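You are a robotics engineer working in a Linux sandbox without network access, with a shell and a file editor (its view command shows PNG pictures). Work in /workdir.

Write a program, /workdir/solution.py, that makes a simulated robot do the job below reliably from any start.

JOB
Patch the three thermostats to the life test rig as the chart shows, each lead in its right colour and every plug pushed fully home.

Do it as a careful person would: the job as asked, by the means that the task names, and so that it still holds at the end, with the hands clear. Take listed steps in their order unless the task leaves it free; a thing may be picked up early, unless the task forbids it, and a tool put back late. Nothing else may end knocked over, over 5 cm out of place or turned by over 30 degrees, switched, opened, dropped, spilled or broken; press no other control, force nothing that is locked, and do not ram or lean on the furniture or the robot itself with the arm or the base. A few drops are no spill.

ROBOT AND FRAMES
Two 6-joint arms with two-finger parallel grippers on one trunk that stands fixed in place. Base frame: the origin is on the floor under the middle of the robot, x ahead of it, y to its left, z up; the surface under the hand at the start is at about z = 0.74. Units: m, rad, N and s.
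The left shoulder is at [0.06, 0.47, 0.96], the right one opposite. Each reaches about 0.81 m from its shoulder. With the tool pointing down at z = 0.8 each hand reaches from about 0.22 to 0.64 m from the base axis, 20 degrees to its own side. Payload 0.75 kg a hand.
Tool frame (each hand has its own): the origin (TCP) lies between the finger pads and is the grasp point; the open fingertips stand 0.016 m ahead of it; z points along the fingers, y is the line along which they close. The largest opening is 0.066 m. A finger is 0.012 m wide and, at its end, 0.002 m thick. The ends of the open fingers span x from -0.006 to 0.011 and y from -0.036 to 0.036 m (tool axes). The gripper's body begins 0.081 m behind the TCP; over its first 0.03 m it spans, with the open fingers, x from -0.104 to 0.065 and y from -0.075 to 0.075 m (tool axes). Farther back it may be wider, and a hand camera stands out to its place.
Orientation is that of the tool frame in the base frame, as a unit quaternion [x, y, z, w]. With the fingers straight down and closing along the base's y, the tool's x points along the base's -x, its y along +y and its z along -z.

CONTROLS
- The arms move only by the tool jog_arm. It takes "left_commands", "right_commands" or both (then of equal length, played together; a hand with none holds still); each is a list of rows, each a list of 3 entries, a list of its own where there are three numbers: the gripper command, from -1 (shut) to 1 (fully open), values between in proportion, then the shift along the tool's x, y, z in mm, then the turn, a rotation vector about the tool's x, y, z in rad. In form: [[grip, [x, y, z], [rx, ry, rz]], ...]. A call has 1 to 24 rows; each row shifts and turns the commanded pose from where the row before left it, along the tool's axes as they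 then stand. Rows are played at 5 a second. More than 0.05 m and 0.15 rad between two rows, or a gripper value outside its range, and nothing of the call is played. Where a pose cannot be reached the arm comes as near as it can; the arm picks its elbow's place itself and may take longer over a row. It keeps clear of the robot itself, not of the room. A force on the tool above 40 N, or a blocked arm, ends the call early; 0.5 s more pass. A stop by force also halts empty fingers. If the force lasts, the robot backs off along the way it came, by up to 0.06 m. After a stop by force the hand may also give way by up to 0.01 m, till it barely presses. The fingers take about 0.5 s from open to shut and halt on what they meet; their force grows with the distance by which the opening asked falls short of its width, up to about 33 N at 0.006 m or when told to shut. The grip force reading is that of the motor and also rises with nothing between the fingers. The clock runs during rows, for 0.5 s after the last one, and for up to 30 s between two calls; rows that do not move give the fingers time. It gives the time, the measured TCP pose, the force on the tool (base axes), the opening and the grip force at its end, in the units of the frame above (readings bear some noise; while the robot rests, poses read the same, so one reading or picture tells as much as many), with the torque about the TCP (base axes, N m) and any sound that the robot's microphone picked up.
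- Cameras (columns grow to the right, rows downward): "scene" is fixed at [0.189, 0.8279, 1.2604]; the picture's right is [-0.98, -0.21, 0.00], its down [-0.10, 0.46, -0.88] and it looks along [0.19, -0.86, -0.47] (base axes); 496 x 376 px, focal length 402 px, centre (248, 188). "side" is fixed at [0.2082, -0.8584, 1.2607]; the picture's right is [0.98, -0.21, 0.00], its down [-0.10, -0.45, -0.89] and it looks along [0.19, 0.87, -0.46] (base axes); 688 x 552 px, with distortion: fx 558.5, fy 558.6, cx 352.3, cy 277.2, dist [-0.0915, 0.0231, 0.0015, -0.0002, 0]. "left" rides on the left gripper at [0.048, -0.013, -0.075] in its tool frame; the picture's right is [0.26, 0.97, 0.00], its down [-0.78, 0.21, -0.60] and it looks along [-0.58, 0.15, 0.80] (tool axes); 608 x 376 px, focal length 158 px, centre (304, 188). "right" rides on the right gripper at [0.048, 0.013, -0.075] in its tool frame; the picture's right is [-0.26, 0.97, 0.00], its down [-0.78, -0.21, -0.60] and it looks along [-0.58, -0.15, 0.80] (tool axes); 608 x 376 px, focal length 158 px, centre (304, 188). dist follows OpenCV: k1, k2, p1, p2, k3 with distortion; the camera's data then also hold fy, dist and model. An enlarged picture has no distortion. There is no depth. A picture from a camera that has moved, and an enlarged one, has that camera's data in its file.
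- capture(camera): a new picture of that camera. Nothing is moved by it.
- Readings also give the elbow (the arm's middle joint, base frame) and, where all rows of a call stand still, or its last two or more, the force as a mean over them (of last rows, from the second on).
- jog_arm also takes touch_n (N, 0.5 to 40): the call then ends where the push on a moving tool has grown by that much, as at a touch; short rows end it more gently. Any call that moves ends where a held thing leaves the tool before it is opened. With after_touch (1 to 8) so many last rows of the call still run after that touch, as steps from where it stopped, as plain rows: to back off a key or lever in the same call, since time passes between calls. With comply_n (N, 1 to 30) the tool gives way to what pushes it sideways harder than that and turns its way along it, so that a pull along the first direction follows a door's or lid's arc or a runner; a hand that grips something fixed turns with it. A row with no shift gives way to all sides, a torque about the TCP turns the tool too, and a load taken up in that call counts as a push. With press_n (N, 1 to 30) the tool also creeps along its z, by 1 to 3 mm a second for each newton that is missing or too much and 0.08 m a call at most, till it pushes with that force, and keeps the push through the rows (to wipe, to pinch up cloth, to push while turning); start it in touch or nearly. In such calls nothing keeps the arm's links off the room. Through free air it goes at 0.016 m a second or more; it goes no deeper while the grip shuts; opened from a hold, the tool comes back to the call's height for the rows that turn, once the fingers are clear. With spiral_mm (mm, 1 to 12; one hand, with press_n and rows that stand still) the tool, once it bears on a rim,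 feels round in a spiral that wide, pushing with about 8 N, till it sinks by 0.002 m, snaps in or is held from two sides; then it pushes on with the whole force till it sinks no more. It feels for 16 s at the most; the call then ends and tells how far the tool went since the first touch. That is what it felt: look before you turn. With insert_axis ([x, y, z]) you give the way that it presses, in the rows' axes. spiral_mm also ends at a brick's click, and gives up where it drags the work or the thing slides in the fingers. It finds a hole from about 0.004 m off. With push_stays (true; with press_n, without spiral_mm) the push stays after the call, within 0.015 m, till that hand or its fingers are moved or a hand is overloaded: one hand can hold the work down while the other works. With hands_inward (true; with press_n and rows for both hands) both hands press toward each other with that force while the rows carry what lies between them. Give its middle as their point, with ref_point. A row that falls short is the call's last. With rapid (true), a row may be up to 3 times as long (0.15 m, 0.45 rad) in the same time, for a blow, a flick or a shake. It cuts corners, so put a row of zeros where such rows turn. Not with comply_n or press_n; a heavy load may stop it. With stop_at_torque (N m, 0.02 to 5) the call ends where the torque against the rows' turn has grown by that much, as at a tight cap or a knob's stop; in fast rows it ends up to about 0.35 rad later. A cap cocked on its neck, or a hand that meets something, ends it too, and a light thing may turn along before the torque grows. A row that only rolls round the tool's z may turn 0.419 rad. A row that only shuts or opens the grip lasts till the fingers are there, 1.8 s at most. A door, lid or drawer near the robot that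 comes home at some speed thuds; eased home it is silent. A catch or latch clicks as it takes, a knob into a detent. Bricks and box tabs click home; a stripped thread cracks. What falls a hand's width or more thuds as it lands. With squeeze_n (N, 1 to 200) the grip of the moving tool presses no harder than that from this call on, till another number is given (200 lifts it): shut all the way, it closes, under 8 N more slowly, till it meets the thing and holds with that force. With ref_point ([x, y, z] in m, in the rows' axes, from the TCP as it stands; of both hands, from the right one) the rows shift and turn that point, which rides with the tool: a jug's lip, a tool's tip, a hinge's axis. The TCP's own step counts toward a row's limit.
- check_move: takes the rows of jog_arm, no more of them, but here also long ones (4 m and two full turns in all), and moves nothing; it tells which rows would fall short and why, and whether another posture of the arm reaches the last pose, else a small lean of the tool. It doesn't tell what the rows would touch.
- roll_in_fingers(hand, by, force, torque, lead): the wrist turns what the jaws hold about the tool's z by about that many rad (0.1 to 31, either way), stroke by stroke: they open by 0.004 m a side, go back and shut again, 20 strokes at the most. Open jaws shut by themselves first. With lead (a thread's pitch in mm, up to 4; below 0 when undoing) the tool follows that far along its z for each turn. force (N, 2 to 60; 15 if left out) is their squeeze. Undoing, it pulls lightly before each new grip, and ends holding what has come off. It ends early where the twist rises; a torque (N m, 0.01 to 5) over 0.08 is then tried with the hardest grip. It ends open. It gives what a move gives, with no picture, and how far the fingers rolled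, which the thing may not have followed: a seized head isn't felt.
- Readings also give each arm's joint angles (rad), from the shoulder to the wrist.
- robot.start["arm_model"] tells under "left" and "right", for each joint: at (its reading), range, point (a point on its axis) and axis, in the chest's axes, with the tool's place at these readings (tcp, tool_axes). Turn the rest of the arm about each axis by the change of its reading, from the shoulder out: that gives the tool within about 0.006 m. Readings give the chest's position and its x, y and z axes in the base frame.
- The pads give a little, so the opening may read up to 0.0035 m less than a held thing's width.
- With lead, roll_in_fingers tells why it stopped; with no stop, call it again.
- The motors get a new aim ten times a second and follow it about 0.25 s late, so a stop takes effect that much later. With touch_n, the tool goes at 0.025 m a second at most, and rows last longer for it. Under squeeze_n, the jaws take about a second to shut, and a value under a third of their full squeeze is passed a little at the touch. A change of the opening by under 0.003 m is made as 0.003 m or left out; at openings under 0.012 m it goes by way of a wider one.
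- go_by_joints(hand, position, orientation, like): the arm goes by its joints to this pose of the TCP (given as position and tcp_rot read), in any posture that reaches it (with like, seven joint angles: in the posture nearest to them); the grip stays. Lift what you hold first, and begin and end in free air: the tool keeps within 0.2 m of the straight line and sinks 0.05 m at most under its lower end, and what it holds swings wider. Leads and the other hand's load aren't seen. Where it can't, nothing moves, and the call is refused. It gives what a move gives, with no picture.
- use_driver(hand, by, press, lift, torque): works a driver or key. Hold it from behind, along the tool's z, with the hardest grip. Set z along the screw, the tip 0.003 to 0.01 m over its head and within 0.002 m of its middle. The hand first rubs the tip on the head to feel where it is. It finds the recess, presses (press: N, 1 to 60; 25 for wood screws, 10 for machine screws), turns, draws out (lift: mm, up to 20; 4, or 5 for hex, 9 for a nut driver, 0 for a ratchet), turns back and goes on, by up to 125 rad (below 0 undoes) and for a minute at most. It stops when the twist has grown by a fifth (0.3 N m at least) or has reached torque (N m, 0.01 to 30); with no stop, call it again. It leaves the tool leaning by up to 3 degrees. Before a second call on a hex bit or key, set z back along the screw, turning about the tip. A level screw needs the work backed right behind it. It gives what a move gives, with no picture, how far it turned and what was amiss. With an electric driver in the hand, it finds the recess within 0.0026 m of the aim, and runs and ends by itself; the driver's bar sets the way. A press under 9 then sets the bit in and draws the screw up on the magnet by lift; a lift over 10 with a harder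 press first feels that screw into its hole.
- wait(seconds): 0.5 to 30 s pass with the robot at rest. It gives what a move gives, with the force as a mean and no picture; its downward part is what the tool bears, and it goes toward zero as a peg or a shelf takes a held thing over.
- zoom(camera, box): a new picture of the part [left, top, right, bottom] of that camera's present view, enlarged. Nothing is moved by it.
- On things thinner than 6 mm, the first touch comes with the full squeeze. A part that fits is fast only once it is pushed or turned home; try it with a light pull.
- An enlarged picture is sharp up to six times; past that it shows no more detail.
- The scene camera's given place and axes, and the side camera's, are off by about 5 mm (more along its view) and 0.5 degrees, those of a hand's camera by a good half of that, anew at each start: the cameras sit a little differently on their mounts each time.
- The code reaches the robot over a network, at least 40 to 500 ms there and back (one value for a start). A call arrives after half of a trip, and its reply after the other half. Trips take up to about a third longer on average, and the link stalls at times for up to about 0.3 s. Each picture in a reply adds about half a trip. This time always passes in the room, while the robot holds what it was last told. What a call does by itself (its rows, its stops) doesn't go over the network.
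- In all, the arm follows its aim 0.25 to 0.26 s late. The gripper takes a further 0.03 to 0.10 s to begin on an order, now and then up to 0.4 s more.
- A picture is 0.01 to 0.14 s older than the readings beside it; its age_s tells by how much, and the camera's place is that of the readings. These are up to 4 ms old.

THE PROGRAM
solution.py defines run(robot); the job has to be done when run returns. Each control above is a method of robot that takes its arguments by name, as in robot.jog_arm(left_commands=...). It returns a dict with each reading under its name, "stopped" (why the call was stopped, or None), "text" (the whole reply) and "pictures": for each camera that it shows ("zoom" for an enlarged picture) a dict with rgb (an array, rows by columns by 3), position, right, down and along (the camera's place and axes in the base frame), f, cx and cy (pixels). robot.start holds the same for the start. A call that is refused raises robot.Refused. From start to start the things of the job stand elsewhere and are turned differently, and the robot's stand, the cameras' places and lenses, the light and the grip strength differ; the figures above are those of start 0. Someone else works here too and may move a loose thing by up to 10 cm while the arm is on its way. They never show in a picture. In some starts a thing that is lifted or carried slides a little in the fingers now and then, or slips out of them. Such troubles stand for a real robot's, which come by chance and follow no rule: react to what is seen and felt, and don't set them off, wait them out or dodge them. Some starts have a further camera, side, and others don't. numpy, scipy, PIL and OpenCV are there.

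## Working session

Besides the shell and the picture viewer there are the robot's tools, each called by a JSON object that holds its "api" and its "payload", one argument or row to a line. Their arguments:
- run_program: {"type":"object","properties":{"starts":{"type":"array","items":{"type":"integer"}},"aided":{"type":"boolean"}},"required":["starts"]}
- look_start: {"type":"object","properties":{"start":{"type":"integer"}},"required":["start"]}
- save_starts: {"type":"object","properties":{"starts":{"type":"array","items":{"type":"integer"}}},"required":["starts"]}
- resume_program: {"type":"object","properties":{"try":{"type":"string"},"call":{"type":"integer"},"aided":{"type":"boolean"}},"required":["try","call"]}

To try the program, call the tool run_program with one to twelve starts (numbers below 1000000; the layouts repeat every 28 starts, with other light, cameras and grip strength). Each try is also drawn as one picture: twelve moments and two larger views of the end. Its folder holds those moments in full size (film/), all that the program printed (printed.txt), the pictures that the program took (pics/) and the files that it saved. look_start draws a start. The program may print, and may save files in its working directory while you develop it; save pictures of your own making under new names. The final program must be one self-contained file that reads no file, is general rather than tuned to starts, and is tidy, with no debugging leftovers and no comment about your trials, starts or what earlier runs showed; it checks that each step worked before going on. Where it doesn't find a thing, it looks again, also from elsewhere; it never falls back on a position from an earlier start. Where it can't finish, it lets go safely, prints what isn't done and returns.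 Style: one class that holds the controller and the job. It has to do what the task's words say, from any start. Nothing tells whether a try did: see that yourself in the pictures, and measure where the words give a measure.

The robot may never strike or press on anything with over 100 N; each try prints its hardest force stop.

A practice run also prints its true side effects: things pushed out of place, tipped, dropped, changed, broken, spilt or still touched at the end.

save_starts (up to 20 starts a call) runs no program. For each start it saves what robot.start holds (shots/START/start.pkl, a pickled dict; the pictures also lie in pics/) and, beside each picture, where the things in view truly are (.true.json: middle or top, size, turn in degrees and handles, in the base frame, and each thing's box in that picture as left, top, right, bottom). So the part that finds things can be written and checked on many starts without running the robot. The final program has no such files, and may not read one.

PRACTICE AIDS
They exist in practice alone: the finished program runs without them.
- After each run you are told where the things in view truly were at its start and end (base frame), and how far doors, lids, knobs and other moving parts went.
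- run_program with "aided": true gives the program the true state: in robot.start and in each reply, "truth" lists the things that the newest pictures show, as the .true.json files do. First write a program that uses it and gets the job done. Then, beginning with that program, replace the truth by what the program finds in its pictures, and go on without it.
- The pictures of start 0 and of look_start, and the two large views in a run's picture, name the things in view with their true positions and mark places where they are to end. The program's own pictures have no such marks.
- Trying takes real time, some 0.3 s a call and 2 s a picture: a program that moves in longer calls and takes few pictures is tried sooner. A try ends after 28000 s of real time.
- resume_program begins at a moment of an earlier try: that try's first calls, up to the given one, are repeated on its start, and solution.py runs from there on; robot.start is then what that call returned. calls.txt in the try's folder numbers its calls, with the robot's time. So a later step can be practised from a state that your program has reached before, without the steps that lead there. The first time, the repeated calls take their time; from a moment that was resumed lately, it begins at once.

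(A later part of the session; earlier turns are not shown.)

```bash
cd /workdir; cat src/c_job.py
```

```text
    # ------------------------------------------------------------------ the leads

    def bench_z(self):
        return self.rig[2] - SOCKET_HEIGHT

    def clearance(self, point):
        """How far a point lies in front of the rig."""
        return (self.rig[:3] - point) @ self.rig_axes()[:, 0]

    def cramped(self, plug):
        """Whether a plug lies too close to the rig for the fingers."""
        return self.clearance(body_middle(plug)) < 0.015 + 0.02 * abs(plug.axes[1, 0])

    def in_sight(self, eye, points):
        """Which points on the bench are not hidden by the rig."""
        depth = self.clearance(points)
        passing = eye[1] + (points[..., 1] - eye[1]) * self.clearance(eye) / np.maximum(self.clearance(eye) - depth, 0.01)
        beside = np.minimum(np.abs(passing - self.rig[1]), np.abs(points[..., 1] - self.rig[1])) > RIG_HALF_LENGTH
        return (depth > -0.002) | beside

    def scan(self, arm, y):
        """Look down on the bench from one viewpoint, and find the plugs and which belong together."""
        eye, views = np.array([0.30, y, 1.04]), []
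        far = self.rig[0] + (0.09 if abs(y - self.rig[1]) > 0.12 else 0.002)
        tcp, tool = self.pose(arm)
        poses = [(np.r_[min(tcp[0], 0.44), tcp[1], 0.89], tool)] if tcp[2] < 0.87 else []
        first, last = np.degrees(np.arctan2([0.19, far + 0.028] - eye[0], eye[2] - BENCH_Z))
        for pitch in np.linspace(last - 20, first + 9, 3):
            tool = tool_axes(0, pitch)
            self.move(arm, *poses, (eye - tool @ arm.mount, tool), step=0.045, rest=2)
            views.append(self.look(arm, [eye + [np.tan(np.radians(pitch + tilt)), across, -1]
                                         for tilt in (-12, 21) for across in (-0.85, 0.85)]))
            poses = []
        top = top_view(views, (0.15, y - 0.3), (far, y + 0.3), 0.0008, self.in_sight)
        for plug in self.seated.values():
            plug.mate = None
        seated = [self.seated[socket] for link in self.open_links() for socket in link.sockets if socket in self.seated]
        sure, doubtful = find_plugs(top)
        plugs = sure + [plug for colour in COLOURS
                        for plug in pair_plugs(top, colour, seated + sure, doubtful, self.troubles > 1)]
        self.dbg_scan(views, top, plugs)  #DBG
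        return Record(top=top, plugs=plugs)

    def grip_pose(self, origin, yaw, grip):
        """The tool pose that holds a plug lying with this origin and heading, the fingertips on the bench."""
        tool = tool_axes(yaw, grip.pitch, grip.roll)
        pitch, roll = np.radians([grip.pitch, grip.roll])
        height = FINGER_END * np.cos(pitch) + HALF_WIDTH * (abs(np.sin(pitch)) + abs(np.sin(roll)))
        middle = np.r_[origin[:2], self.bench_z() + HALF_WIDTH] - rot(np.radians(yaw) * EZ)[:, 0] * grip.back
        return middle + tool[:, 2] * (height - HALF_WIDTH) / tool[2, 2], tool

    def socket_pose(self, socket, pitch, roll):
        tool = self.rig_axes() @ tool_axes(0, pitch, roll)
        return self.sockets()[socket] - 0.018 * self.rig_axes()[:, 0] - 0.012 * tool[:, 2], tool

    def best_roll(self, arm, socket, pitch):
        """The score and the roll of the best posture for plugging into a socket."""
        return max((self.comfort(arm, *self.socket_pose(socket, pitch, -SIDE[arm.hand] * roll)) - 0.012 * roll,
                    -SIDE[arm.hand] * roll) for roll in (0, 10, 20, 28, 35))

    def plan_grip(self, plug, socket):
        """The best arm and grip for taking a plug straight to a socket, or None."""
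        options = []
        for hand, arm in self.arms.items():
            own_side = SIDE[hand] * self.sockets()[socket][1]
            if SIDE[hand] * plug.origin[1] < -0.1 or own_side < -0.04:
                continue
            for pitch in (10, 16, 22, 28):
                score = self.best_roll(arm, socket, pitch)[0] - 0.02 * abs(pitch - 17)
                grip = Record(hand=hand, pitch=pitch, roll=0, back=0.018)
                ease = self.comfort(arm, *self.grip_pose(plug.origin, heading(plug), grip))
                if min(score + 0.3, ease) > 0.1:
                    options.append((score + ease + 10 * own_side, grip))
        return max(options, key=lambda option: option[0])[1] if options else None

    def plan_shift(self, scene, plug, socket=None):
        """An arm, a grip and a clear spot to lay a plug down, where it can be taken to the socket."""
        grips = [Record(hand=hand, pitch=pitch, roll=-SIDE[hand] * roll, back=0.018)
                 for hand in HANDS if SIDE[hand] * plug.origin[1] > -0.1
                 for pitch in (16, 0, 30, -15, 42) for roll in (0, 12)]
        for grip in grips:
            grip.score = (self.comfort(self.arms[grip.hand], *self.grip_pose(plug.origin, heading(plug), grip))
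                          - 0.015 * abs(grip.pitch - 16) - 0.04 * abs(grip.roll))
        grips = sorted((grip for grip in grips if grip.score > -1), key=lambda grip: -grip.score)[:3]
        top = scene.top
        clutter = sum(tint(top.image, colour) > 0.4 for colour in COLOURS) + ~top.seen
        clutter = cv2.blur(clutter.astype(np.float32), (int(0.04 / top.cell), int(0.07 / top.cell)))
        aim = plug.origin[1] if socket is None else self.sockets()[socket][1]
        spots = np.array([[x, y, LYING_Z] for x in np.arange(0.37, self.rig[0] - 0.06, 0.015)
                          for y in plug.origin[1] + np.arange(-0.2, 0.201, 0.01)])
        costs = (1 - sample(1 - clutter, project(top, spots - [0.012, 0, 0])[None])[0]
                 + 0.3 * norm(spots - plug.origin) + 0.2 * np.abs(spots[:, 1] - aim))
        if plug.mate and plug.mate.socket is not None:
            costs += 10 * np.clip(norm(spots - plug.mate.origin) - 0.2, 0, None)
        for spot in spots[np.argsort(costs)]:
            if norm(spot - plug.origin) < 0.025:
                continue
            takers = [hand for hand in HANDS if socket is None or SIDE[hand] * aim > -0.02]
            if all(SIDE[hand] * spot[1] < -0.03 for hand in takers):
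                continue
            for grip in grips:
                if (SIDE[grip.hand] * spot[1] > -0.06
                        and self.comfort(self.arms[grip.hand], *self.grip_pose(spot, 0, grip)) > 0.1
                        and (socket is None or self.plan_grip(Record(origin=spot, axes=np.eye(3)), socket))):
                    return grip, spot
        raise Trouble("there is no place to lay the plug down")

    def refit(self, arm, plug, margin, least_share):
        """Look closely at a plug on the bench, and make sure that it is still there."""
        view = self.look(arm, plug_box(plug.origin, plug.axes, margin))
        fits = []
        for shift in ((0, 0, 0), (0.005, 0, 0), (-0.005, 0, 0), (0, 0.003, 0), (0, -0.003, 0)):
            fit = fit_plug(view, plug.origin + plug.axes @ shift, plug.axes, plug.colour,
                           (0.004, 0.004, 0.002, 0.2, 0.06, 0.15), (18, 12, 8, 5, 3, 3))
            fits += [fit] if fit else []
            if fit and fit.share > 0.7:
                break
        fit = max(fits, key=lambda fit: fit.share, default=None)
        self.dbg_view("near", view, [fit])  #DBG
        if not fit or fit.share < least_share or norm(fit.origin - plug.origin) > 0.012:
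            raise Trouble("the plug is not where it was")
        return fit, view

    def see_held(self, arm, also=()):
        """Look at the plug in the fingers and update its pose there. Gives the view."""
        held = arm.held
        tcp, tool = self.pose(arm)
        view = self.look(arm, np.vstack([plug_box(tcp + tool @ held.origin, tool @ held.axes, 0.005), *also]))
        tcp, tool = self.pose(arm)
        origin, axes = tcp + tool @ held.origin, tool @ held.axes
        fits = []
        for ahead, down in ((0, 0), (0.006, 0), (-0.006, 0), (0, 0.004), (0.012, 0), (0.006, 0.004), (-0.012, 0)):
            fit = fit_plug(view, origin + axes[:, 0] * ahead + tool[:, 2] * down, axes, held.colour,
                           (0.003, 0.001, 0.002, held.free_roll, 0.05, 0.001), (14, 9, 6, 4, 3), tool[:, 1])
            fits += [fit] if fit else []
            if fit and fit.share > 0.55:
                break
        fit = max(fits, key=lambda fit: fit.share, default=None)
        self.dbg_view("held", view, [fit])  #DBG
        if not fit or fit.share < 0.35:
            raise Trouble("the plug does not sit well in the fingers")
        held.origin, held.axes = (fit.origin - tcp) @ tool, tool.T @ fit.axes
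        return view

    @staticmethod
    def touch_height(arm):
        """How far above its reckoned height the hand usually meets the bench."""
        return np.median(arm.touches[-5:] + [0.002])

    def touch_bench(self, arm, tcp, tool):
        """Lower the fingertips till they rest lightly on the bench. Gives how much too high they stand."""
        usual = self.touch_height(arm)
        self.move(arm, (tcp + (usual + 0.001) * EZ, tool), step=0.008)
        for _ in range(5):
            height = self.pose(arm)[0][2]
            lower = np.r_[tcp[:2], height - 0.0025]
            self.steer(arm, self.fine_goal(arm, np.zeros(3), lower, tool, (0.3, 0.3, 1)))
            if height - self.pose(arm)[0][2] < 0.0009:
                break
        self.ease(arm)
        return self.pose(arm)[0][2] - tcp[2] - usual

    def pick(self, plug, grip):
        """Take a plug off the bench. The fingers come down shut, so that no cable gets between them."""
        arm = self.use(grip.hand)
        arm.grip = -0.97

        def above(height):
            tcp, tool = self.grip_pose(plug.origin, heading(plug), grip)
            return tcp - (arm.jaw_middle or 0.0) * tool[:, 1] + height * EZ, tool

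        self.move(arm, above(0.11), above(0.06), step=0.04, rest=2)
        plug, view = self.refit(arm, plug, 0.014, 0.25)
        if covered(view, plug, grip.back):
            grip.back = 0.012
            if covered(view, plug, grip.back, 0.004 if self.troubles < 4 else -0.006):
                raise Covered("another lead lies on the plug")
        roll = (np.arctan2(plug.axes[2, 1], plug.axes[2, 2]) + np.pi / 4) % (np.pi / 2) - np.pi / 4
        width = 2 * HALF_WIDTH * (np.cos(roll) + abs(np.sin(roll)))
        tight = hemmed_in(view, plug, grip.back, width)
        usual = self.touch_height(arm)
        self.move(arm, above(0.035))
        self.move(arm, above(width + usual + 0.0015), step=0.012, rest=2)
        self.set_opening(arm, width + (0.013 if arm.jaw_middle is None else 0.008))
        plug = self.refit(arm, plug, 0.006, 0.4)[0]
        tcp, tool = above(width + 0.002)
        if abs((tcp - self.pose(arm)[0]) @ tool[:, 1]) > 0.0012:
            self.steer(arm, self.fine_goal(arm, FINGER_END * EZ, tcp + FINGER_END * tool[:, 2], tool, (1, 1, 0.3)))
        if tight:
            # The fingers close in above the cables beside the plug, and then slide down its sides.
            self.move(arm, above(usual + 0.005), step=0.008)
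            self.set_opening(arm, width + 0.001)
        too_high = self.touch_bench(arm, *above(0))
        self.say("touch %.1f" % (too_high * 1e3), (self.pose(arm)[0] - above(0)[0]) * 1e3, "TIGHT" * int(tight), grip.back)  #DBG
        if too_high > 0.0065:
            raise Trouble("a finger stands on something beside the plug")
        tcp, tool = self.pose(arm)
        arm.held = held = Record(colour=plug.colour, origin=(plug.origin - tcp) @ tool,
                                 axes=tool_axes(0, grip.pitch).T, grip=grip, home=(tcp, tool))
        held.origin[1] = arm.jaw_middle or held.origin[1]
        opening = self.set_opening(arm, 0)
        self.say("opening", opening, "roll %.0f" % np.degrees(roll))  #DBG
        if not 0.009 < opening < min(width + 0.001, 0.0168):
            raise Trouble("the fingers did not close on the plug alone")
        held.free_roll = 0.15 if opening > 0.0122 else 0.01
        if opening > 0.0122:
            held.axes = held.axes @ rot(np.sign(roll) * max(abs(roll), 0.3) * EX)
        if not tight:
            arm.touches.append(tcp[2] - above(0)[0][2])
        self.move(arm, (tcp + 0.025 * EZ - 0.004 * plug.axes[:, 0], tool), step=0.015)
        view = self.see_held(arm)
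        if arm.jaw_middle is None:
            arm.jaw_middle = held.origin[1]
        tcp, tool = self.pose(arm)
        lifted = Record(colour=held.colour, origin=tcp + tool @ held.origin, axes=tool @ held.axes)
        if self.troubles < 4 and covered(view, lifted, grip.back - 0.005, -0.003):
            raise Covered("another lead lies on the plug")
        return arm

    def holding(self, arm, origin, axes):
        """The tool pose that puts the held plug's origin here, its pin along axes' x and the jaws along y."""
        pin = arm.held.axes[:, 0]
        up = np.cross(pin, EY) / norm(np.cross(pin, EY))
        tool = axes @ np.array([pin, np.cross(up, pin), up])
        return origin - tool @ arm.held.origin, tool

    def carry(self, arm, tcp, tool):
        """Carry the held plug over the other leads and down to a tool pose."""
        start, turned = self.pose(arm)
        height = self.bench_z() + 0.082
        start = start - self.rig_axes()[:, 0] * max(0.05 - self.clearance(start), 0)
        for pose in ((np.r_[start[:2], height], turned), (np.r_[tcp[:2], height], tool), (tcp, tool)):
            if self.reach(arm, *pose) is None and pose[0] is not tcp:
                pose = (pose[0], tool_axes(0, 30, -20 * SIDE[arm.hand]))
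            miss = self.move(arm, pose, step=0.02)
            self.say("carry miss %.1f" % (miss * 1e3), self.reading[arm.hand + "_ft_force"])  #DBG
            if miss > 0.012 and self.move(arm, pose) > 0.022:
                raise Trouble("the lead has caught on something")

    def lay_down(self, arm, tcp, tool):
        self.move(arm, (tcp + 0.003 * EZ, tool), step=0.015)
        self.let_go(arm)

    def let_go(self, arm, opening=0.021):
        arm.held = None
        self.set_opening(arm, opening)
        tcp, tool = self.pose(arm)
        self.move(arm, (tcp - 0.019 * tool[:, 2], tool), (tcp + 0.025 * (EZ - tool[:, 2]), tool), step=0.02, straight=True)

    def shift(self, scene, plug, socket=None):
        grip, spot = self.plan_shift(scene, plug, socket)
        self.say("shift to", spot * 1e3, grip)  #DBG
        arm = self.pick(plug, grip)
        tcp, tool = self.grip_pose(spot, 0, grip)
        self.carry(arm, tcp + 0.03 * EZ, tool)
        self.lay_down(arm, tcp + self.touch_height(arm) * EZ, tool)

    def cable_pose(self, point, course, height):
        """The tool pose that holds a cable which runs this way to its plug."""
        tool = tool_axes(np.degrees(np.arctan((course[1] / (course[0] or 1e-9)))), 10)
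        return np.r_[point[:2], self.bench_z() + 0.001 + height] - FINGER_END * tool[:, 2], tool

    def plan_pull(self, scene, plug):
        """An arm, a free spot on a plug's cable, and where to pull it so that the plug comes to lie clear."""
        top, cable, options = scene.top, cable_behind(scene.top, plug, 0.16), []
< truncated lines 267-356 >
..._offset(arm, target)

    def slide_in(self, arm, mouth, target, axes):
        """Slide the pin in with the whole arm, up to the socket's spring. Tells whether it got there."""
        depth, force = max(self.pin_offset(arm, mouth)[0], -0.002), 0.0
        for _ in range(10):
            offset = self.press(arm, target if depth < 0.004 else mouth, axes, min(depth + 0.004, 0.013), force)
            gain, depth = offset[0] - depth, offset[0]
            if depth > 0.0097 or (depth < 0.0025 and (norm(offset[1:]) > 0.002 or force > 6)):
                break
            if gain < 0.0015 or not force:
                force += 3.5
            if force > 15:
                break
        return depth > 0.0065

    def snap_home(self, arm, mouth, slip=0.0005):
        """Push the plug home with the wrist, while the large joints stand braced. Tells whether it snapped.

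        The push is given up once the fingers have gone farther than the plug can by slip.
        """
        force, snapped, depth = 10.0, False, self.pin_offset(arm, mouth)[0]
        for _ in range(14):
            slopes = self.pin_slopes(arm)
            swing = np.r_[0, 0, 0, np.linalg.solve(slopes[3:, [0, 1, 3]].T, [0.003, 0, 0])]
            aim = arm.q + swing + slopes[:, 0] * (force + np.array([5, 5, 5, 0, 0, 0])) / self.STIFFNESS
            aims = [aim + slopes[:, 1:3] @ side / self.STIFFNESS for side in WIGGLE if force > 12 and not snapped]
            reading = self.jog(arm, self.rows_through(arm, aims + [aim], 0.14, rest=1, turn_step=0.4), aim, rapid=True)
            self.dbg_push(arm, force, self.pin_offset(arm, mouth), arm.q)  #DBG
            if snapped or reading[arm.hand + "_opening"] < 0.004:
                break
            gain = self.pin_offset(arm, mouth)[0] - depth
            depth += gain
            snapped = "snap" in reading["text"]
            if snapped:
                force = min(force, 22)
            elif depth > PIN_LENGTH + slip or force > 28:
                break
            elif gain < 0.0015:
                force += 4
        self.unload(arm)
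        return snapped

    def insert(self, arm, socket, strangers):
        """Bring the held plug to a socket, guide its pin in and push it home."""
        held, rig_axes, mouth = arm.held, self.rig_axes(), self.sockets()[socket]
        pitch = np.degrees(np.arcsin(held.axes[2, 0]))
        axes = rig_axes @ rot(np.radians(self.best_roll(arm, socket, pitch)[1]) * EX)

        def before(point, gap):
            return self.holding(arm, point - (gap + PIN_LENGTH) * rig_axes[:, 0], axes)

        # On touching, the hand sinks a little and slides away from its shoulder; the aim allows for that.
        outward = (mouth - arm.joint_points[0]) @ rig_axes
        allowance = np.array([-0.0015 * outward[1] / norm(outward), 0.0008])
        self.carry(arm, *before(mouth, 0.028))
        for attempt, across in enumerate(SEARCH):
            if attempt % 3 == 0:
                if attempt:
                    self.move(arm, before(mouth, 0.028), step=0.02)
                self.move(arm, before(mouth, 0.017), step=0.01, rest=2)
                view = self.see_held(arm, [mouth + rig_axes @ [0, y, z] for y in (-0.012, 0.012) for z in (-0.012, 0.012)])
                ring = fit_ring(view, mouth, rig_axes, slack=0.05)
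                self.dbg_ring(view, ring, mouth, socket)  #DBG
                if ring and ring.share > 0.35 and ring.kind == RING_KINDS[socket % 6]:
                    mouth = ring.centre
            target = mouth + rig_axes[:, 1:] @ (allowance + across)
            self.move(arm, before(target, 0.003), step=0.008, rest=2)
            self.say("  gap", (allowance + across) * 1e3, self.pin_offset(arm, target) * 1e3, arm.play * 1e3)  #DBG
            if self.slide_in(arm, mouth, target, axes):
                break
            self.say("MISS")  #DBG
            self.move(arm, before(mouth, 0.013), step=0.008)
        else:
            raise Trouble("the pin does not find the socket")
        self.seated[socket] = plug = Record(colour=held.colour, origin=mouth, axes=axes, socket=socket, mate=None,
                                            strangers=strangers, snapped=False, home=False, pushes=0)
        plug.home = plug.snapped = self.snap_home(arm, mouth)
        self.say("NO SNAP" * (not plug.home))  #DBG
        self.let_go(arm)
        self.make_sure(arm, socket)

    def see_seated(self, arm, socket):
        """The pose of the plug in a socket and how far it stands out, or None; forgets it if the socket is empty."""
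        plug = self.seated[socket]
        view = self.look(arm, plug_box(plug.origin, plug.axes, 0.012))
        fits = [fit_plug(view, plug.origin - gap * plug.axes[:, 0], plug.axes, plug.colour,
                         (0.004, 0.001, 0.0005, 0.3, 0.03, 0.03), (14, 9, 6, 4, 3)) for gap in (0, 0.005, 0.01)]
        fit = max(filter(None, fits), key=lambda fit: fit.share, default=None)
        self.dbg_view("seat", view, [fit])  #DBG
        if fit and fit.share > 0.4:
            fit.gap = (plug.origin - fit.origin) @ plug.axes[:, 0]
            return fit
        ring = fit_ring(view, plug.origin, self.rig_axes(), slack=0.05)
        if ring and ring.share > 0.85:
            del self.seated[socket]
            raise Trouble("the plug has come out of its socket")
        return None

    def seat_pose(self, arm, socket, origin, lift, back=0.019):
        """The tool pose that holds a plug with this origin in its socket, the fingers drawn back by lift."""
        tool = self.rig_axes() @ tool_axes(0, 14, self.best_roll(arm, socket, 14)[1])
        middle = origin - back * self.rig_axes()[:, 0]
        return middle - (0.008 + lift) * tool[:, 2] - (arm.jaw_middle or 0.0) * tool[:, 1], tool

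    def push_again(self, arm, socket, fit, by_boot):
        """Take a fresh grip on a plug that stands out of its socket, and push it home.

        Held by its boot, it cannot slide through the fingers, since they bear on its body from behind.
        """
        rig_axes, plug = self.rig_axes(), self.seated[socket]
        self.set_opening(arm, 0.022)
        for lift in (0.04, 0.018, 0):
            self.move(arm, self.seat_pose(arm, socket, fit.origin, lift, PLUG_REAR + 0.001 if by_boot else 0.019), step=0.012)
        tcp, tool = self.pose(arm)
        self.say("regrip", (tcp - fit.origin) * 1e3)  #DBG
        axes = np.array([rig_axes[:, 0], tool[:, 1], np.cross(rig_axes[:, 0], tool[:, 1])]).T
        arm.held = Record(colour=plug.colour, origin=(fit.origin - tcp) @ tool, axes=tool_axes(0, 14).T,
                          free_roll=0.01, grip=Record(pitch=14), home=None)
        try:
            opening = self.set_opening(arm, 0)
            self.say("opening", opening)  #DBG
            if 0.004 < opening < 0.0172:
                mouth = fit.origin + fit.gap * rig_axes[:, 0]
                if fit.gap > 0.0065:
                    self.slide_in(arm, mouth, mouth, rot(rotvec(axes)))
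                plug.snapped |= self.snap_home(arm, mouth, 0.008 if by_boot else 0.002)
        finally:
            self.let_go(arm)

    def make_sure(self, arm, socket):
        """Look at the plug in a socket, and push it again unless it has snapped in and stands flush."""
        plug = self.seated[socket]
        for attempt in range(5):
            fit = self.see_seated(arm, socket)
            self.say("GAP", fit and fit.gap)  #DBG
            if fit:
                plug.home = (plug.snapped or plug.pushes > 3) and fit.gap < HOME_GAP + 0.0002 * plug.pushes * plug.snapped
            if plug.home or attempt == 4:
                break
            if fit:
                plug.pushes += 1
                self.push_again(arm, socket, fit, by_boot=fit.gap < 0.0065 and plug.pushes % 3 > 0)
            else:
                tcp, tool = self.seat_pose(arm, socket, plug.origin, 0.05)
                self.move(arm, (tcp + 0.015 * (-1) ** attempt * EY, tool), rest=2)

    # ------------------------------------------------------------------ the job

    def open_links(self):
        return [link for link in self.connections if not all(socket in self.seated for socket in link.sockets)]

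    def in_the_way(self, scene, socket, but):
        """Free plugs that a plug in this socket would cover."""
        return [plug for plug in scene.plugs if plug is not but and self.clearance(body_middle(plug)) < 0.06
                and abs(body_middle(plug)[1] - self.sockets()[socket][1]) < 0.025]

    def next_plug(self, scene, station):
        """The plug to handle next at a station, and its socket."""
        open_links = [link for link in self.open_links() if link.station == station]
        for link in open_links:
            for done, socket in (link.sockets, link.sockets[::-1]):
                if done in self.seated:
                    mate = self.seated[done].mate
                    if not mate or mate.socket is not None:
                        raise Trouble("the other end of the lead is not to be seen")
                    return mate, socket
        options = []
        for link in open_links:
            ys = self.sockets()[list(link.sockets), 1]
            leads = [(plug, plug.mate) for plug in scene.plugs if plug.colour == link.colour and plug.mate
                     and plug.mate.socket is None and body_middle(plug)[1] > body_middle(plug.mate)[1]]
            outward = 0.1 * (1 - station)
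            lead = min(leads, key=lambda lead: abs(lead[0].origin[1] + lead[1].origin[1] - ys.sum() - 2 * outward),
                       default=None)
            if lead:
                travel = (ys.sum() - lead[0].origin[1] - lead[1].origin[1]) / 2
                if abs(travel) < 0.16 + 0.05 * self.troubles:
                    first = int(travel < 0)
                    loop = loop_of(*self.sockets()[list(link.sockets)], -self.rig_axes()[:, 0])
                    buried = sum(norm(loop - body_middle(plug)[:2]).min() < 0.016
                                 for plug in scene.plugs if all(plug is not end for end in lead))
                    options.append((min(self.clearance(body_middle(plug)) for plug in lead) + 0.1 * buried,
                                    lead[first], link.sockets[first]))
        if not options:
            raise Trouble("no lead of the right colour is to be seen")
        return min(options, key=lambda option: option[0])[1:]

    def recover(self):
        """Lay down what the fingers hold, and draw the hands up."""
        for arm in self.arms.values():
            try:
                if arm.held and self.reading[arm.hand + "_opening"] > 0.006:
                    tcp, tool = arm.held.home
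                    if norm(self.pose(arm)[0] - tcp) > 0.04:
                        self.carry(arm, tcp + 0.03 * EZ, tool)
                    self.lay_down(arm, tcp, tool)
            except self.failures:
                pass
            if arm.held:
                self.let_go(arm)

    def step(self, scene, station):
        """Do the next thing at a station: plug in a plug, or make way for that."""
        plug, socket = self.next_plug(scene, station)
        blockers = self.in_the_way(scene, socket, plug)
        grip = self.plan_grip(plug, socket)
        self.say("== socket", socket, plug.colour, plug.origin * 1e3, round(heading(plug)), grip, len(blockers))  #DBG
        taken, mate = blockers[0] if blockers else plug, plug.mate
        try:
            if mate.socket is None and self.troubles < 2 and (self.cramped(mate) or covered(scene.top, mate, 0.012)):
                self.pull_clear(scene, mate)
            elif self.troubles % 3 == 2 or self.cramped(taken):
                self.pull_clear(scene, taken)
            elif blockers or not grip:
                self.shift(scene, taken, None if blockers else socket)
            else:
                strangers = [other.origin for other in scene.plugs if other.colour == plug.colour and other.mate
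                             and other.margin > 6 and other is not plug and other is not mate]
                self.insert(self.pick(plug, grip), socket, strangers)
        except Covered:
            self.say("COVERED")  #DBG
            self.recover()
            self.pull_clear(scene, taken)

    def patch_station(self, station):
        """Work at a station till its plugs are in. Each trouble in a row changes the viewpoint and the approach."""
        sockets = range(6 * station, 6 * station + 6)
        middle = self.sockets()[sockets, 1].mean() + 0.03 * (1 - station)
        self.troubles = 0
        for _ in range(36):
            done = sum(socket in self.seated for socket in sockets)
            if done == len(sockets) or self.troubles > 9:
                break
            y = middle + (0, 0.06, -0.06)[self.troubles % 3]
            hands = [hand for hand in HANDS if SIDE[hand] * y > -0.03]
            try:
                self.step(self.scan(self.use(min(hands, key=lambda hand: self.arms[hand].parked)), y), station)
                if sum(socket in self.seated for socket in sockets) > done:
                    self.troubles = 0
                elif self.troubles % 3 == 2:
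                    self.troubles += 1
            except self.failures as trouble:
                self.say("TROUBLE", trouble)  #DBG
                self.troubles += 1
                self.recover()

    def inspect(self):
        """Look at every seated plug once more."""
        for socket in sorted(self.seated):
            origin = self.seated[socket].origin
            arm = self.use("left" if origin[1] > 0 else "right")
            try:
                if arm.parked:
                    self.move(arm, self.seat_pose(arm, socket, origin, 0.10))
                self.move(arm, self.seat_pose(arm, socket, origin, 0.055), rest=2)
                self.make_sure(arm, socket)
            except self.failures as trouble:
                self.say("TROUBLE", trouble)  #DBG
                self.recover()

    def not_done(self):
        return [socket for link in self.connections for socket in link.sockets
                if socket not in self.seated or not self.seated[socket].home]

    def do_job(self):
        try:
            self.survey_rig()
            self.dbg_point("survey")  #DBG
            for _ in range(3):
                for station in (0, 2, 1):
                    self.patch_station(station)
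                self.inspect()
                if not self.not_done():
                    break
        except self.failures as trouble:
            print("Stopped:", trouble)
        self.recover()
        self.dbg_end()  #DBG
        for arm in self.arms.values():
            try:
                self.park(arm)
            except self.failures as trouble:
                print(f"The {arm.hand} hand is not parked:", trouble)
        for socket in sorted(self.not_done()):
            print(f"Not done: no plug is home in {SOCKET_NAMES[socket % 6]} of station {'ABC'[socket // 6]}.")
```

```bash
cd /workdir; sed -n 262,360p src/c_job.py
```

```text
        return np.r_[point[:2], self.bench_z() + 0.001 + height] - FINGER_END * tool[:, 2], tool

    def plan_pull(self, scene, plug):
        """An arm, a free spot on a plug's cable, and where to pull it so that the plug comes to lie clear."""
        top, cable, options = scene.top, cable_behind(scene.top, plug, 0.16), []
        others = [colour for colour in COLOURS if colour != plug.colour]
        turns, lengths = (grid.ravel() for grid in np.meshgrid(np.radians(np.arange(-90, 91, 15)),
                                                               np.arange(0.03, 0.15, 0.01)))
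        for k in range(4, len(cable) - 5, 2):
            course = (cable[k - 2] - cable[k + 2]) / norm(cable[k - 2] - cable[k + 2])
            axes, xs = np.array([course, np.cross(EZ, course), EZ]).T, np.linspace(-0.009, 0.009, 7)
            crowding = (share_in_colour(top, cable[k], axes, xs, np.outer([1, -1], [6, 8, 10]).ravel() / 1000, 0, COLOURS)
                        + 3 * share_in_colour(top, cable[k], axes, 1.6 * xs, 1.3 * xs, 0, others)
                        + 1 - share_in_colour(top, cable[k], axes, xs, [0], 0, [plug.colour]))
            ways = -rot(turns[:, None] * EZ) @ course
            goals, tether, rears = cable[k] + ways * lengths[:, None], norm(cable[0] - cable[k]), cable[0]
            for part in np.linspace(0.1, 1, 10):
                hands = cable[k] + part * (goals - cable[k])
                rears = hands + (rears - hands) * np.minimum(tether / norm(rears - hands), 1)[:, None]
            ahead = (rears - goals) / norm(rears - goals)[:, None]
            frames = rot(np.arctan2(ahead[:, 1], ahead[:, 0])[:, None] * EZ)
            patch = (rears, frames, np.linspace(0, 0.06, 21), np.linspace(-0.015, 0.015, 11), 0)
            costs = (10 * share_in_colour(top, *patch, others) + 3 * share_in_colour(top, *patch, [plug.colour])
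                     + 3 * crowding + 2 * lengths + 0.008 * k + 0.2 * np.abs(turns) - 0.3 * ahead[:, 0]
                     + 10 * np.clip(0.025 - norm(rears - cable[0]), 0, None)
                     + 100 * np.clip(0.045 - self.clearance(rears + 0.023 * ahead), 0, None))
            depth = self.clearance(goals)
            possible = (depth > 0.06) & (depth < BENCH_DEPTH) & (self.clearance(cable[k]) > 0.04)
            if plug.mate and plug.mate.socket is not None:
                anchor = plug.mate.origin - PLUG_REAR * plug.mate.axes[:, 0]
                possible &= norm(goals - anchor) < CABLE_LENGTH - 0.004 * k - 0.045
            options += [(costs[n], cable[k], course, goals[n], ahead[n]) for n in np.flatnonzero(possible)]
        for cost, point, course, goal, ahead in sorted(options, key=lambda option: option[0])[:150]:
            for hand in sorted(HANDS, key=lambda hand: -SIDE[hand] * point[1]):
                poses = self.cable_pose(point, course, 0), self.cable_pose(goal, course, 0.01)
                if (min(SIDE[hand] * point[1], SIDE[hand] * goal[1]) > -0.08
                        and all(self.comfort(self.arms[hand], *pose) > 0 for pose in poses)):
                    self.dbg_pull(top, cable, point, goal, ahead, cost)  #DBG
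                    return hand, point, course, goal
        raise Trouble("the lead cannot be pulled clear")

    def pull_clear(self, scene, plug):
        """Draw a plug out from under other leads by its cable."""
        hand, point, course, goal = self.plan_pull(scene, plug)
        arm = self.use(hand)
        arm.grip, across = -0.97, np.cross(EZ, course)
        self.move(arm, self.cable_pose(point, course, 0.11), self.cable_pose(point, course, 0.05), step=0.04, rest=2)
        point = np.r_[point[:2], self.bench_z() + 0.003]
        view = self.look(arm, plug_box(point, np.eye(3), 0.015))
        offsets = np.arange(-0.012, 0.0121, 0.0005)
        strip = point + offsets[:, None, None] * across + np.linspace(-0.005, 0.005, 5)[:, None] * course
        shown = np.convolve((tint(sample(view.image, project(view, strip)), plug.colour) > 0.5).mean(1), np.ones(8) / 8, "same")
        self.dbg_cable(view, strip, shown, offsets)  #DBG
        if shown.max() < 0.5:
            raise Trouble("the cable is not where it was")
        point = point + across * offsets[np.argmax(shown - 15 * np.abs(offsets))]
        self.set_opening(arm, 0.013)
        self.move(arm, self.cable_pose(point, course, 0.02), step=0.02)
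        self.touch_bench(arm, *self.cable_pose(point, course, 0))
        opening = self.set_opening(arm, 0.001)
        self.say("cable opening", opening)  #DBG
        tcp, tool = self.pose(arm)
        try:
            if opening > 0.006:
                raise Trouble("the fingers did not close on the cable alone")
            shift = np.r_[(goal - point)[:2], 0]
            self.move(arm, (tcp + 0.008 * EZ + 0.015 * shift / norm(shift), tool), step=0.01, straight=True)
            self.move(arm, (tcp + 0.008 * EZ + shift, tool), step=0.01, touch_n=14)
        finally:
            self.let_go(arm, 0.013)

    # ------------------------------------------------------------------ plugging in

    def pin_offset(self, arm, mouth):
        """Where the held plug's tip is, seen from a socket's mouth: depth, to the left, upward."""
        tcp, tool = self.pose(arm)
        return (tcp + tool @ (arm.held.origin + PIN_LENGTH * arm.held.axes[:, 0]) - mouth) @ self.rig_axes()

    def pin_slopes(self, arm):
        """For each joint, how it moves the held plug's tip inward, to the left and upward, and turns it."""
        tcp, tool, axes, points = self.true_chain(arm, arm.q)
        tip = tcp + tool @ (arm.held.origin + PIN_LENGTH * arm.held.axes[:, 0])
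        return np.c_[np.cross(axes, tip - points) @ self.rig_axes(), axes[:, 2]]

    def press(self, arm, target, axes, depth, force):
        """Aim the pin at a depth, and lead each joint by as much as makes a straight push of this force."""
        goal = self.solve(arm, *self.holding(arm, target + (depth - PIN_LENGTH) * axes[:, 0], axes), arm.q)
        if goal is None:
            raise Trouble("the socket is out of reach")
        slopes = self.pin_slopes(arm)
        travel = np.linalg.solve(np.c_[slopes[:, :3], self.true_chain(arm, goal)[2]].T, np.eye(6)[0])
        aim = goal + np.tanh(travel / 0.3) * arm.play + force * slopes[:, 0] / self.STIFFNESS
        self.jog(arm, self.rows_through(arm, [aim], 0.012 if force else 0.004, rest=1), aim)
        self.dbg_push(arm, force, self.pin_offset(arm, target), goal)  #DBG
        return self.pin_offset(arm, target)

    def slide_in(self, arm, mouth, target, axes):
        """Slide the pin in with the whole arm, up to the socket's spring. Tells whether it got there."""
        depth, force = max(self.pin_offset(arm, mouth)[0], -0.002), 0.0
```

```bash
cd /workdir; cat src/b_core.py
```

```text
class Trouble(Exception):
    """A step did not work out."""


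class Covered(Trouble):
    """Another lead lies on the plug that was to be taken."""


class Patcher:
    """Arm control, self-calibration and the patching job."""

    # Half width of each joint's friction band, and the scatter of where it comes to rest (rad).
    PLAY = np.array([0.0060, 0.0115, 0.0075, 0.0025, 0.0020, 0.0040])
    SCATTER = np.array([0.0013, 0.0013, 0.0013, 0.004, 0.004, 0.004])
    # Each joint's stiffness (N m / rad), and how far it sags below its command (rad).
    STIFFNESS = np.array([80.0, 240.0, 227.0, 48.0, 80.0, 30.0])
    SAG = np.array([0.0, 0.016, 0.012, 0.0, 0.0, 0.0])
    # Expected size of an arm's errors: joint offsets, sag, camera shift, camera turn.
    ERROR_SPREAD = np.r_[0.03, 0.015, 0.025, 0.07, 0.035, 0.06, 1e-6, [0.08] * 5, [0.003] * 3, [0.005] * 3]
    RIG_GUESS = np.array([0.54, 0.0, BENCH_Z + SOCKET_HEIGHT, 0.0])
    RIG_SPREAD = np.array([0.2, 0.2, 0.002, 0.05])

    def __init__(self, robot):
        self.robot = robot
        self.reading = robot.start
        self.arms = {hand: self.describe_arm(hand) for hand in HANDS}
        self.rig = self.RIG_GUESS.copy()
        self.ring_sightings = []
        self.seated = {}
        self.troubles = 0
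        self.failures = (Trouble, robot.Refused)
        self.connections = [
            Record(station=station, colour=RING_KINDS[SOCKET_NAMES.index(terminal)],
                   sockets=(6 * station + tab, 6 * station + SOCKET_NAMES.index(terminal)))
            for station, terminals in enumerate(CHART) for tab, terminal in enumerate(terminals)]

    # ------------------------------------------------------------------ arm model

    def describe_arm(self, hand):
        start = self.robot.start
        model, picture = start["arm_model"][hand], start["pictures"][hand]
        tcp = np.array(start[hand + "_position"])
        tool = rot(rotvec(np.array(model["tool_axes"]).T))
        joint_axes = np.array(model["axis"])[JOINTS]
        camera = rot(rotvec(np.array([picture[key] for key in ("right", "down", "along")]).T))
        zero = np.array(model["at"])[JOINTS]
        return Record(
            hand=hand, zero=zero, limits=np.array(model["range"])[JOINTS], tcp=tcp, tool=tool,
            joint_axes=joint_axes / norm(joint_axes)[:, None],
            joint_points=np.array(model["point"])[JOINTS] + tcp - model["tcp"],
            mount=(picture["position"] - tcp) @ tool, mount_axes=tool.T @ camera, picture=picture,
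            errors=np.zeros(len(self.ERROR_SPREAD)), q=zero.copy(), lead=np.zeros(6),
            play=self.PLAY.copy(), doubt=np.zeros((6, 2, 2)),
            grip=1.0, parked=False, held=None, jaw_middle=None, touches=[])

    @staticmethod
    def chain(arm, q):
        """Tool pose, joint axes and joint points for one or many sets of joint angles."""
        turn, shift = np.eye(3), np.zeros(q.shape[:-1] + (3,))
        axes, points = [], []
        for j, (axis, point) in enumerate(zip(arm.joint_axes, arm.joint_points)):
            points.append(turn @ point + shift)
            turn = turn @ rot((q[..., j, None] - arm.zero[j]) * axis)
            shift = points[-1] - turn @ point
            axes.append(turn @ axis)
        return turn @ arm.tcp + shift, turn @ arm.tool, np.stack(axes, -2), np.stack(points, -2)

    def true_chain(self, arm, q, errors=None):
        """Like chain, with the joints' offsets and their sag under the hand's weight."""
        errors = arm.errors if errors is None else errors
        tcp, tool, axes, points = self.chain(arm, q)
        weight_at = (tcp - 0.09 * tool[..., 2])[..., None, :]
        load = (np.cross(weight_at - points, -EZ) * axes).sum(-1)
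        return self.chain(arm, q + errors[:6] + errors[6:12] * load)

    def camera_pose(self, arm, q, errors=None):
        errors = arm.errors if errors is None else errors
        tcp, tool = self.true_chain(arm, q, errors)[:2]
        return tcp + tool @ (arm.mount + errors[12:15]), tool @ arm.mount_axes @ rot(errors[15:])

    def solve(self, arm, tcp, tool, q, true=True):
        """Joint angles near q for a tool pose, or None."""
        q = np.array(q, float)
        for _ in range(40):
            at, turned, axes, points = (self.true_chain if true else self.chain)(arm, q)
            miss = np.r_[tcp - at, 0.2 * rotvec(tool @ turned.T)]
            if norm(miss) < 2e-5:
                break
            slope = np.vstack([np.cross(axes, at - points).T, 0.2 * axes.T])
            step = np.linalg.solve(slope.T @ slope + 2e-5 * np.eye(6), slope.T @ miss)
            q = np.clip(q + step * min(1, 0.35 / np.abs(step).max()), *arm.limits.T)
        return q if norm(miss) < 0.001 else None

    def joints_at(self, arm, tcp, tool, rough):
        """Joint angles that go with a pose reading, finer than the joints' own readings."""
        q = self.solve(arm, tcp, tool, rough, true=False)
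        return rough if q is None or np.abs(q - rough).max() > 0.05 else q

    def pose(self, arm):
        return self.true_chain(arm, arm.q)[:2]

    def reach(self, arm, tcp, tool):
        """Joint angles for a tool pose in the arm's usual posture, or None."""
        offset = tcp - arm.joint_points[0]
        waist = np.arctan2(offset[1], offset[0]) * arm.joint_axes[0, 2]
        yaw = np.arctan2(-tool[0, 1], tool[1, 1])
        twist = arm.zero[5] - arm.zero[0] + waist + yaw * arm.joint_axes[5, 2]
        return self.solve(arm, tcp, tool, [waist, 0.6, 1.4, 0.0, 0.8, (twist + np.pi) % (2 * np.pi) - np.pi])

    def comfort(self, arm, tcp, tool):
        """1 for a pose well away from joint limits, singular postures and the trunk, below 0 for a bad one."""
        q = self.reach(arm, tcp, tool)
        if q is None:
            return -5.0
        return min((q[4] - 0.25) / 0.25, (arm.limits[1, 1] - 0.02 - q[1]) / 0.12, (q[2] - 0.45) / 0.3,
                   (2.85 - abs(q[5])) / 0.3, (1.9 - abs(q[3])) / 0.5, (tcp[0] - 0.2 * tool[0, 2] - 0.225) / 0.03, 1.0)

    # ------------------------------------------------------------------ motion

    def take_reading(self, arm, reading, aim=None):
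        """Keep track of the joints, and of how far each one's command leads it."""
        self.reading = reading
        arm.q = self.joints_at(arm, np.array(reading[arm.hand + "_position"]),
                               Rotation.from_quat(reading[arm.hand + "_tcp_rot"]).as_matrix(),
                               np.array(reading[arm.hand + "_joint angles"])[JOINTS])
        arm.lead = self.SAG.copy() if aim is None or "now the measured one" in reading["text"] else aim - arm.q
        arm.parked = False
        return reading

    def jog(self, arm, rows, aim=None, **options):
        """Play rows that take the commanded pose to the joint angles aim."""
        aim = arm.q + arm.lead if aim is None else aim
        return self.take_reading(arm, self.robot.jog_arm(**{arm.hand + "_commands": rows}, **options), aim)

    def ease(self, arm):
        """Take a light load off the hand, and leave it where it is."""
        aim = arm.q + np.clip(arm.lead, -0.5 * arm.play, 0.5 * arm.play)
        self.jog(arm, self.rows_through(arm, [aim], 0.012, rest=0), aim)

    def unload(self, arm):
        """Take any load off the hand, by sending it to the very pose where it stands."""
        position, orientation, like = (self.reading[f"{arm.hand}_{key}"] for key in ("position", "tcp_rot", "joint angles"))
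        arm.doubt[:, 0, 0] += 0.004 ** 2
        try:
            self.take_reading(arm, self.robot.go_by_joints(hand=arm.hand, position=position, orientation=orientation,
                                                           like=like))
        except self.robot.Refused as refusal:
            self.say("REFUSED", refusal)  #DBG
            self.ease(arm)

    def rows_through(self, arm, aims, step, rest, turn_step=0.12):
        """Rows that lead the commanded pose in straight lines through these joint angles."""
        rows = []
        at, turned = self.chain(arm, arm.q + arm.lead)[:2]
        for aim in aims:
            tcp, tool = self.chain(arm, aim)[:2]
            turn = rotvec(turned.T @ tool)
            count = int(max(norm(tcp - at) / step, norm(turn) / turn_step)) + 1
            for k in range(count):
                shift = (tcp - at) @ turned @ rot(turn * k / count) / count
                rows.append([arm.grip, (1000 * shift).tolist(), (turn / count).tolist()])
            at, turned = tcp, tool
        return rows + [[arm.grip, [0, 0, 0], [0, 0, 0]]] * rest

    def move(self, arm, *poses, step=0.03, rest=1, straight=False, **options):
        """Go through true tool poses in free air, allowing for the joints' friction.

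        With straight, the friction is taken up first, so that all joints set off together.
        """
        aims = [arm.q]
        for tcp, tool in poses:
            goal = self.reach(arm, tcp, tool)
            if goal is None:
                raise Trouble(f"the {arm.hand} arm cannot reach {np.round(tcp, 3)}")
            aims.append(goal)
        travel, before = aims[-1] - aims[-2], arm.q
        resting = arm.lead * (len(poses) == 1) * [1, 1, 1, 0, 0, 0]
        aims[-1] = aims[-1] + np.where(np.abs(travel) > 0.0015, np.sign(travel) * arm.play, resting)
        if straight:
            slack = np.tanh((aims[1] - aims[0]) / 0.003) * arm.play
            aims = [aim + slack for aim in aims[:-1]] + aims[-1:]
        rows = self.rows_through(arm, aims[not straight:], step, rest)
        for first in range(0, len(rows), 24):
            stopped = self.jog(arm, rows[first:first + 24], aims[-1], **options)["stopped"]
            if stopped:
                self.unload(arm)
                raise Trouble(stopped)
        miss = norm(self.pose(arm)[0] - poses[-1][0])
        if miss > 0.009 and rest: self.say("  far", miss * 1e3, travel * 1e3, (goal - arm.q) * 1e3, arm.lead * 1e3, arm.q, self.reading["text"][:120].replace("\n", " "))  #DBG
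        if rest and miss > 0.028:
            self.unload(arm)
            raise Trouble(f"the {arm.hand} hand is held up on its way")
        if rest:
            self.learn_play(arm, travel, arm.q - before)
        return miss

    def learn_play(self, arm, travel, moved):
        """Refine each joint's lead and friction band by where a free move has left it."""
        size = np.abs(moved).max()
        for j, doubt in enumerate(arm.doubt):
            doubt += np.diag([0.015 * size + 0.0004, 0.15 * self.PLAY[j] * min(size / 0.3, 1)]) ** 2
            if min(abs(moved[j]), abs(travel[j])) > 0.004:
                effect = np.array([1, np.sign(travel[j])])
                surprise, variance = arm.lead[j] - effect[1] * arm.play[j], effect @ doubt @ effect + self.SCATTER[j] ** 2
                gain = doubt @ effect / max(variance, surprise ** 2 / 4)
                drift, wider = gain * surprise
                arm.play[j] = np.clip(arm.play[j] + wider, 0.6 * self.PLAY[j], 1.6 * self.PLAY[j])
                doubt -= np.outer(gain, effect @ doubt)
            else:
                drift = 0.3 * (arm.lead[j] - np.clip(arm.lead[j], -arm.play[j], arm.play[j]))
            arm.lead[j] -= drift

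    def steer(self, arm, goal):
        """A short move by joints that may end in touch; joints that are not to move keep their command."""
        travel = goal - arm.q
        aim = goal + np.where(np.abs(travel) > 0.0005, np.sign(travel) * arm.play, arm.lead)
        return self.jog(arm, self.rows_through(arm, [aim], 0.006, rest=2), aim)

    def fine_goal(self, arm, point, target, tool, weights):
        """Joint angles that bring a point of the tool to a nearby target.

        The large joints stick and jump on very short steps, so those are left to the wrist.
        """
        tcp, turned, axes, points = self.true_chain(arm, arm.q)
        at = tcp + turned @ point
        weights = np.r_[weights, 0.02, 0.02, 0.02]
        slope = np.vstack([np.cross(axes, at - points).T, axes.T]) * weights[:, None]
        miss = np.r_[target - at, rotvec(tool @ turned.T)] * weights
        free = np.ones(6, bool)
        for _ in range(3):
            travel = np.linalg.solve((slope * free).T @ (slope * free) + 1e-4 * np.eye(6), (slope * free).T @ miss)
            free[:3] &= np.abs(travel[:3]) > 0.004
        return arm.q + travel * free

    def set_opening(self, arm, opening):
        arm.grip = 2 * opening / FULL_OPENING - 1
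        return self.jog(arm, [[arm.grip, [0, 0, 0], [0, 0, 0]]])[arm.hand + "_opening"]

    # ------------------------------------------------------------------ pictures

    def aim_view(self, view):
        view.origin, view.axes = self.camera_pose(view.arm, view.q)
        return view

    def blind_view(self, arm, q=None):
        """The geometry of the hand camera's whole picture, without taking it."""
        picture = arm.picture
        return self.aim_view(Record(arm=arm, q=arm.q if q is None else q, f=picture["f"], image=picture["rgb"],
                                    centre=np.array([picture["cx"], picture["cy"]]) - 0.5))

    def look(self, arm, points, margin=4):
        """An enlarged picture from the hand camera that takes in these points."""
        whole = self.blind_view(arm)
        size = np.array(whole.image.shape[1::-1])
        pixels = np.clip(project(whole, points), 0, size)
        low, high = pixels.min(0) - margin, pixels.max(0) + margin
        half = size / 2 * np.clip(((high - low) / size).max(), 1 / 6.3, 1)
        middle = np.clip((low + high) / 2, half, size - half)
        box = np.round(np.r_[middle - half, middle + half]).astype(int).tolist()
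        picture = self.robot.zoom(camera=arm.hand, box=box)["pictures"]["zoom"]
        tool = rot(rotvec(np.array([picture[key] for key in ("right", "down", "along")]).T)) @ arm.mount_axes.T
        arm.q = self.joints_at(arm, picture["position"] - tool @ arm.mount, tool, arm.q)
        return self.aim_view(Record(
            arm=arm, q=arm.q, f=picture["f"], centre=np.array([picture["cx"], picture["cy"]]) - 0.5,
            image=cv2.GaussianBlur(picture["rgb"].astype(np.float32), (0, 0), 0.8)))

    # ------------------------------------------------------------------ the rig

    def rig_axes(self):
        return rot(self.rig[3] * EZ)

    def sockets(self, rig=None):
        rig = self.rig if rig is None else rig
        return rig[:3] - SOCKET_OFFSETS[:, None] * rot(rig[3] * EZ)[:, 1]

    def note_ring(self, view, index, ring):
        line = sight_lines(view, project(view, ring.centre))
        self.ring_sightings.append(Record(hand=view.arm.hand, q=view.q, index=index, line=line / norm(line)))

    def calibrate(self, scales=(0.001,)):
        """Fit the rig's place and both arms' errors to all sightings of sockets."""
        count = len(self.ERROR_SPREAD)
        spread = np.r_[self.RIG_SPREAD, self.ERROR_SPREAD, self.ERROR_SPREAD]
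        guess = np.r_[self.RIG_GUESS, np.zeros(2 * count)]
        groups = []
        for k, hand in enumerate(HANDS):
            seen = [s for s in self.ring_sightings if s.hand == hand]
            if seen:
                postures, which = np.unique([s.q for s in seen], axis=0, return_inverse=True)
                groups.append((self.arms[hand], slice(4 + k * count, 4 + (k + 1) * count), postures,
                               which.ravel(), [s.index for s in seen], np.array([s.line for s in seen])))

        def misses(x):
            values, parts = guess + x * spread, []
            for arm, part, postures, which, indices, lines in groups:
                origins, axes = self.camera_pose(arm, postures, values[part])
                local = np.einsum("ni,nij->nj", self.sockets(values[:4])[indices] - origins[which], axes[which])
                parts.append(local - lines * norm(local)[:, None])
            return np.vstack(parts)

        def residuals(x, scale):
            miss = misses(x)
            return np.r_[(miss / (1 + (norm(miss)[:, None] / scale) ** 2) ** 0.4).ravel() / 0.0004, x]

        x = (np.r_[self.rig, self.arms["left"].errors, self.arms["right"].errors] - guess) / spread
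        for scale in scales:
            x = least_squares(residuals, x, args=(scale,), max_nfev=12).x
        values = guess + x * spread
        self.rig = values[:4]
        self.arms["left"].errors, self.arms["right"].errors = values[4:].reshape(2, count)
        return np.median(norm(misses(x)))

    def name_rings(self, views, gate, coloured_only=False):
        """Match the rings in these views with the rig's sockets."""
        self.ring_sightings = []
        for view in views:
            self.aim_view(view)
            for ring in find_rings(view, self.rig[:3], self.rig_axes()):
                if coloured_only and (ring.kind == "white" or abs(ring.centre[1] - view.origin[1]) > 0.19):
                    continue
                distances = norm(self.sockets() - ring.centre)
                distances[np.array(RING_KINDS * 3) != ring.kind] = np.inf
                if distances.min() < gate:
                    self.note_ring(view, distances.argmin(), ring)

    def park(self, arm):
        tcp, tool = self.pose(arm)
        self.move(arm, (np.r_[min(tcp[0], 0.42), tcp[1], max(tcp[2], 0.90)], tool),
                  (np.array([0.36, 0.38 * SIDE[arm.hand], 0.96]), tool_axes()), step=0.045)
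        arm.parked = True

    def use(self, hand):
        """The arm of this hand, with the other one out of its way."""
        for other in self.arms.values():
            if other.hand != hand and not other.parked:
                self.park(other)
        return self.arms[hand]

    def survey_views(self, arm, offset):
        """Pictures of the rig's front from several postures."""
        views, side = [], SIDE[arm.hand]
        for x, y, z, yaw, pitch, roll in ((0.42, 0.30, 0.90, 0, 30, 0), (0.42, 0.14, 0.90, 15, 35, 0),
                                          (0.41, 0.00, 0.88, -15, 35, 0), (0.42, 0.02, 0.83, 0, 20, 25),
                                          (0.42, 0.14, 0.81, 30, 15, 0), (0.42, 0.20, 0.81, -30, 15, 0),
                                          (0.42, 0.30, 0.81, 0, 15, 0)):
            self.move(arm, (np.array([x, side * y, z]) + offset, tool_axes(side * yaw, pitch, -side * roll)),
                      step=0.04, rest=2)
            origin = self.blind_view(arm).origin
            ahead = origin[1] + side * np.tan(np.radians(yaw)) * (self.rig[0] - origin[0])
            for middle in (-0.12, 0.12) if pitch > 25 else (0,):
                views.append(self.look(arm, [[self.rig[0], ahead + middle + dy, self.rig[2] + dz]
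                                             for dy in (-0.13, 0.13) for dz in (-0.04, 0.04)]))
        return views

    def fit_rig(self, views, middle):
        """Fit the rig and the arms to these views, from a guess of the rig's middle. Tells whether they agree."""
        self.rig = self.RIG_GUESS + [0, middle, 0, 0]
        for arm in self.arms.values():
            arm.errors = np.zeros(len(self.ERROR_SPREAD))
        for gate, scales in ((0.12, (0.03, 0.005)), (0.012, (0.004, 0.001)), (0.005, (0.004, 0.001))):
            self.name_rings(views, gate, coloured_only=gate > 0.1)
            if not self.ring_sightings:
                return False
            miss = self.calibrate(scales)
        counts = [sum(sighting.hand == hand for sighting in self.ring_sightings) for hand in HANDS]
        self.say("survey", miss * 1e3, counts, self.rig * 1e3, len({sighting.index for sighting in self.ring_sightings}))  #DBG
        # The stations look alike, so a fit counts only if it takes in all three.
        return miss < 0.0007 and min(counts) >= 15 and len({sighting.index for sighting in self.ring_sightings}) >= 14

    def survey_rig(self):
        """Find the rig and calibrate both arms on its sockets; look again from elsewhere if the fit is poor."""
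        views = []
        for offset in np.array([(0, 0, 0), (-0.02, 0.04, 0.015), (-0.04, -0.04, 0.03)]):
            for hand in HANDS:
                try:
                    views += self.survey_views(self.use(hand), offset)
                except self.failures as failure:
                    self.say("TROUBLE", failure)  #DBG
                    continue
            if any(self.fit_rig(views, middle) for middle in (0, -0.17, 0.17)):
                return
        raise Trouble("the rig's sockets are not to be found")
```

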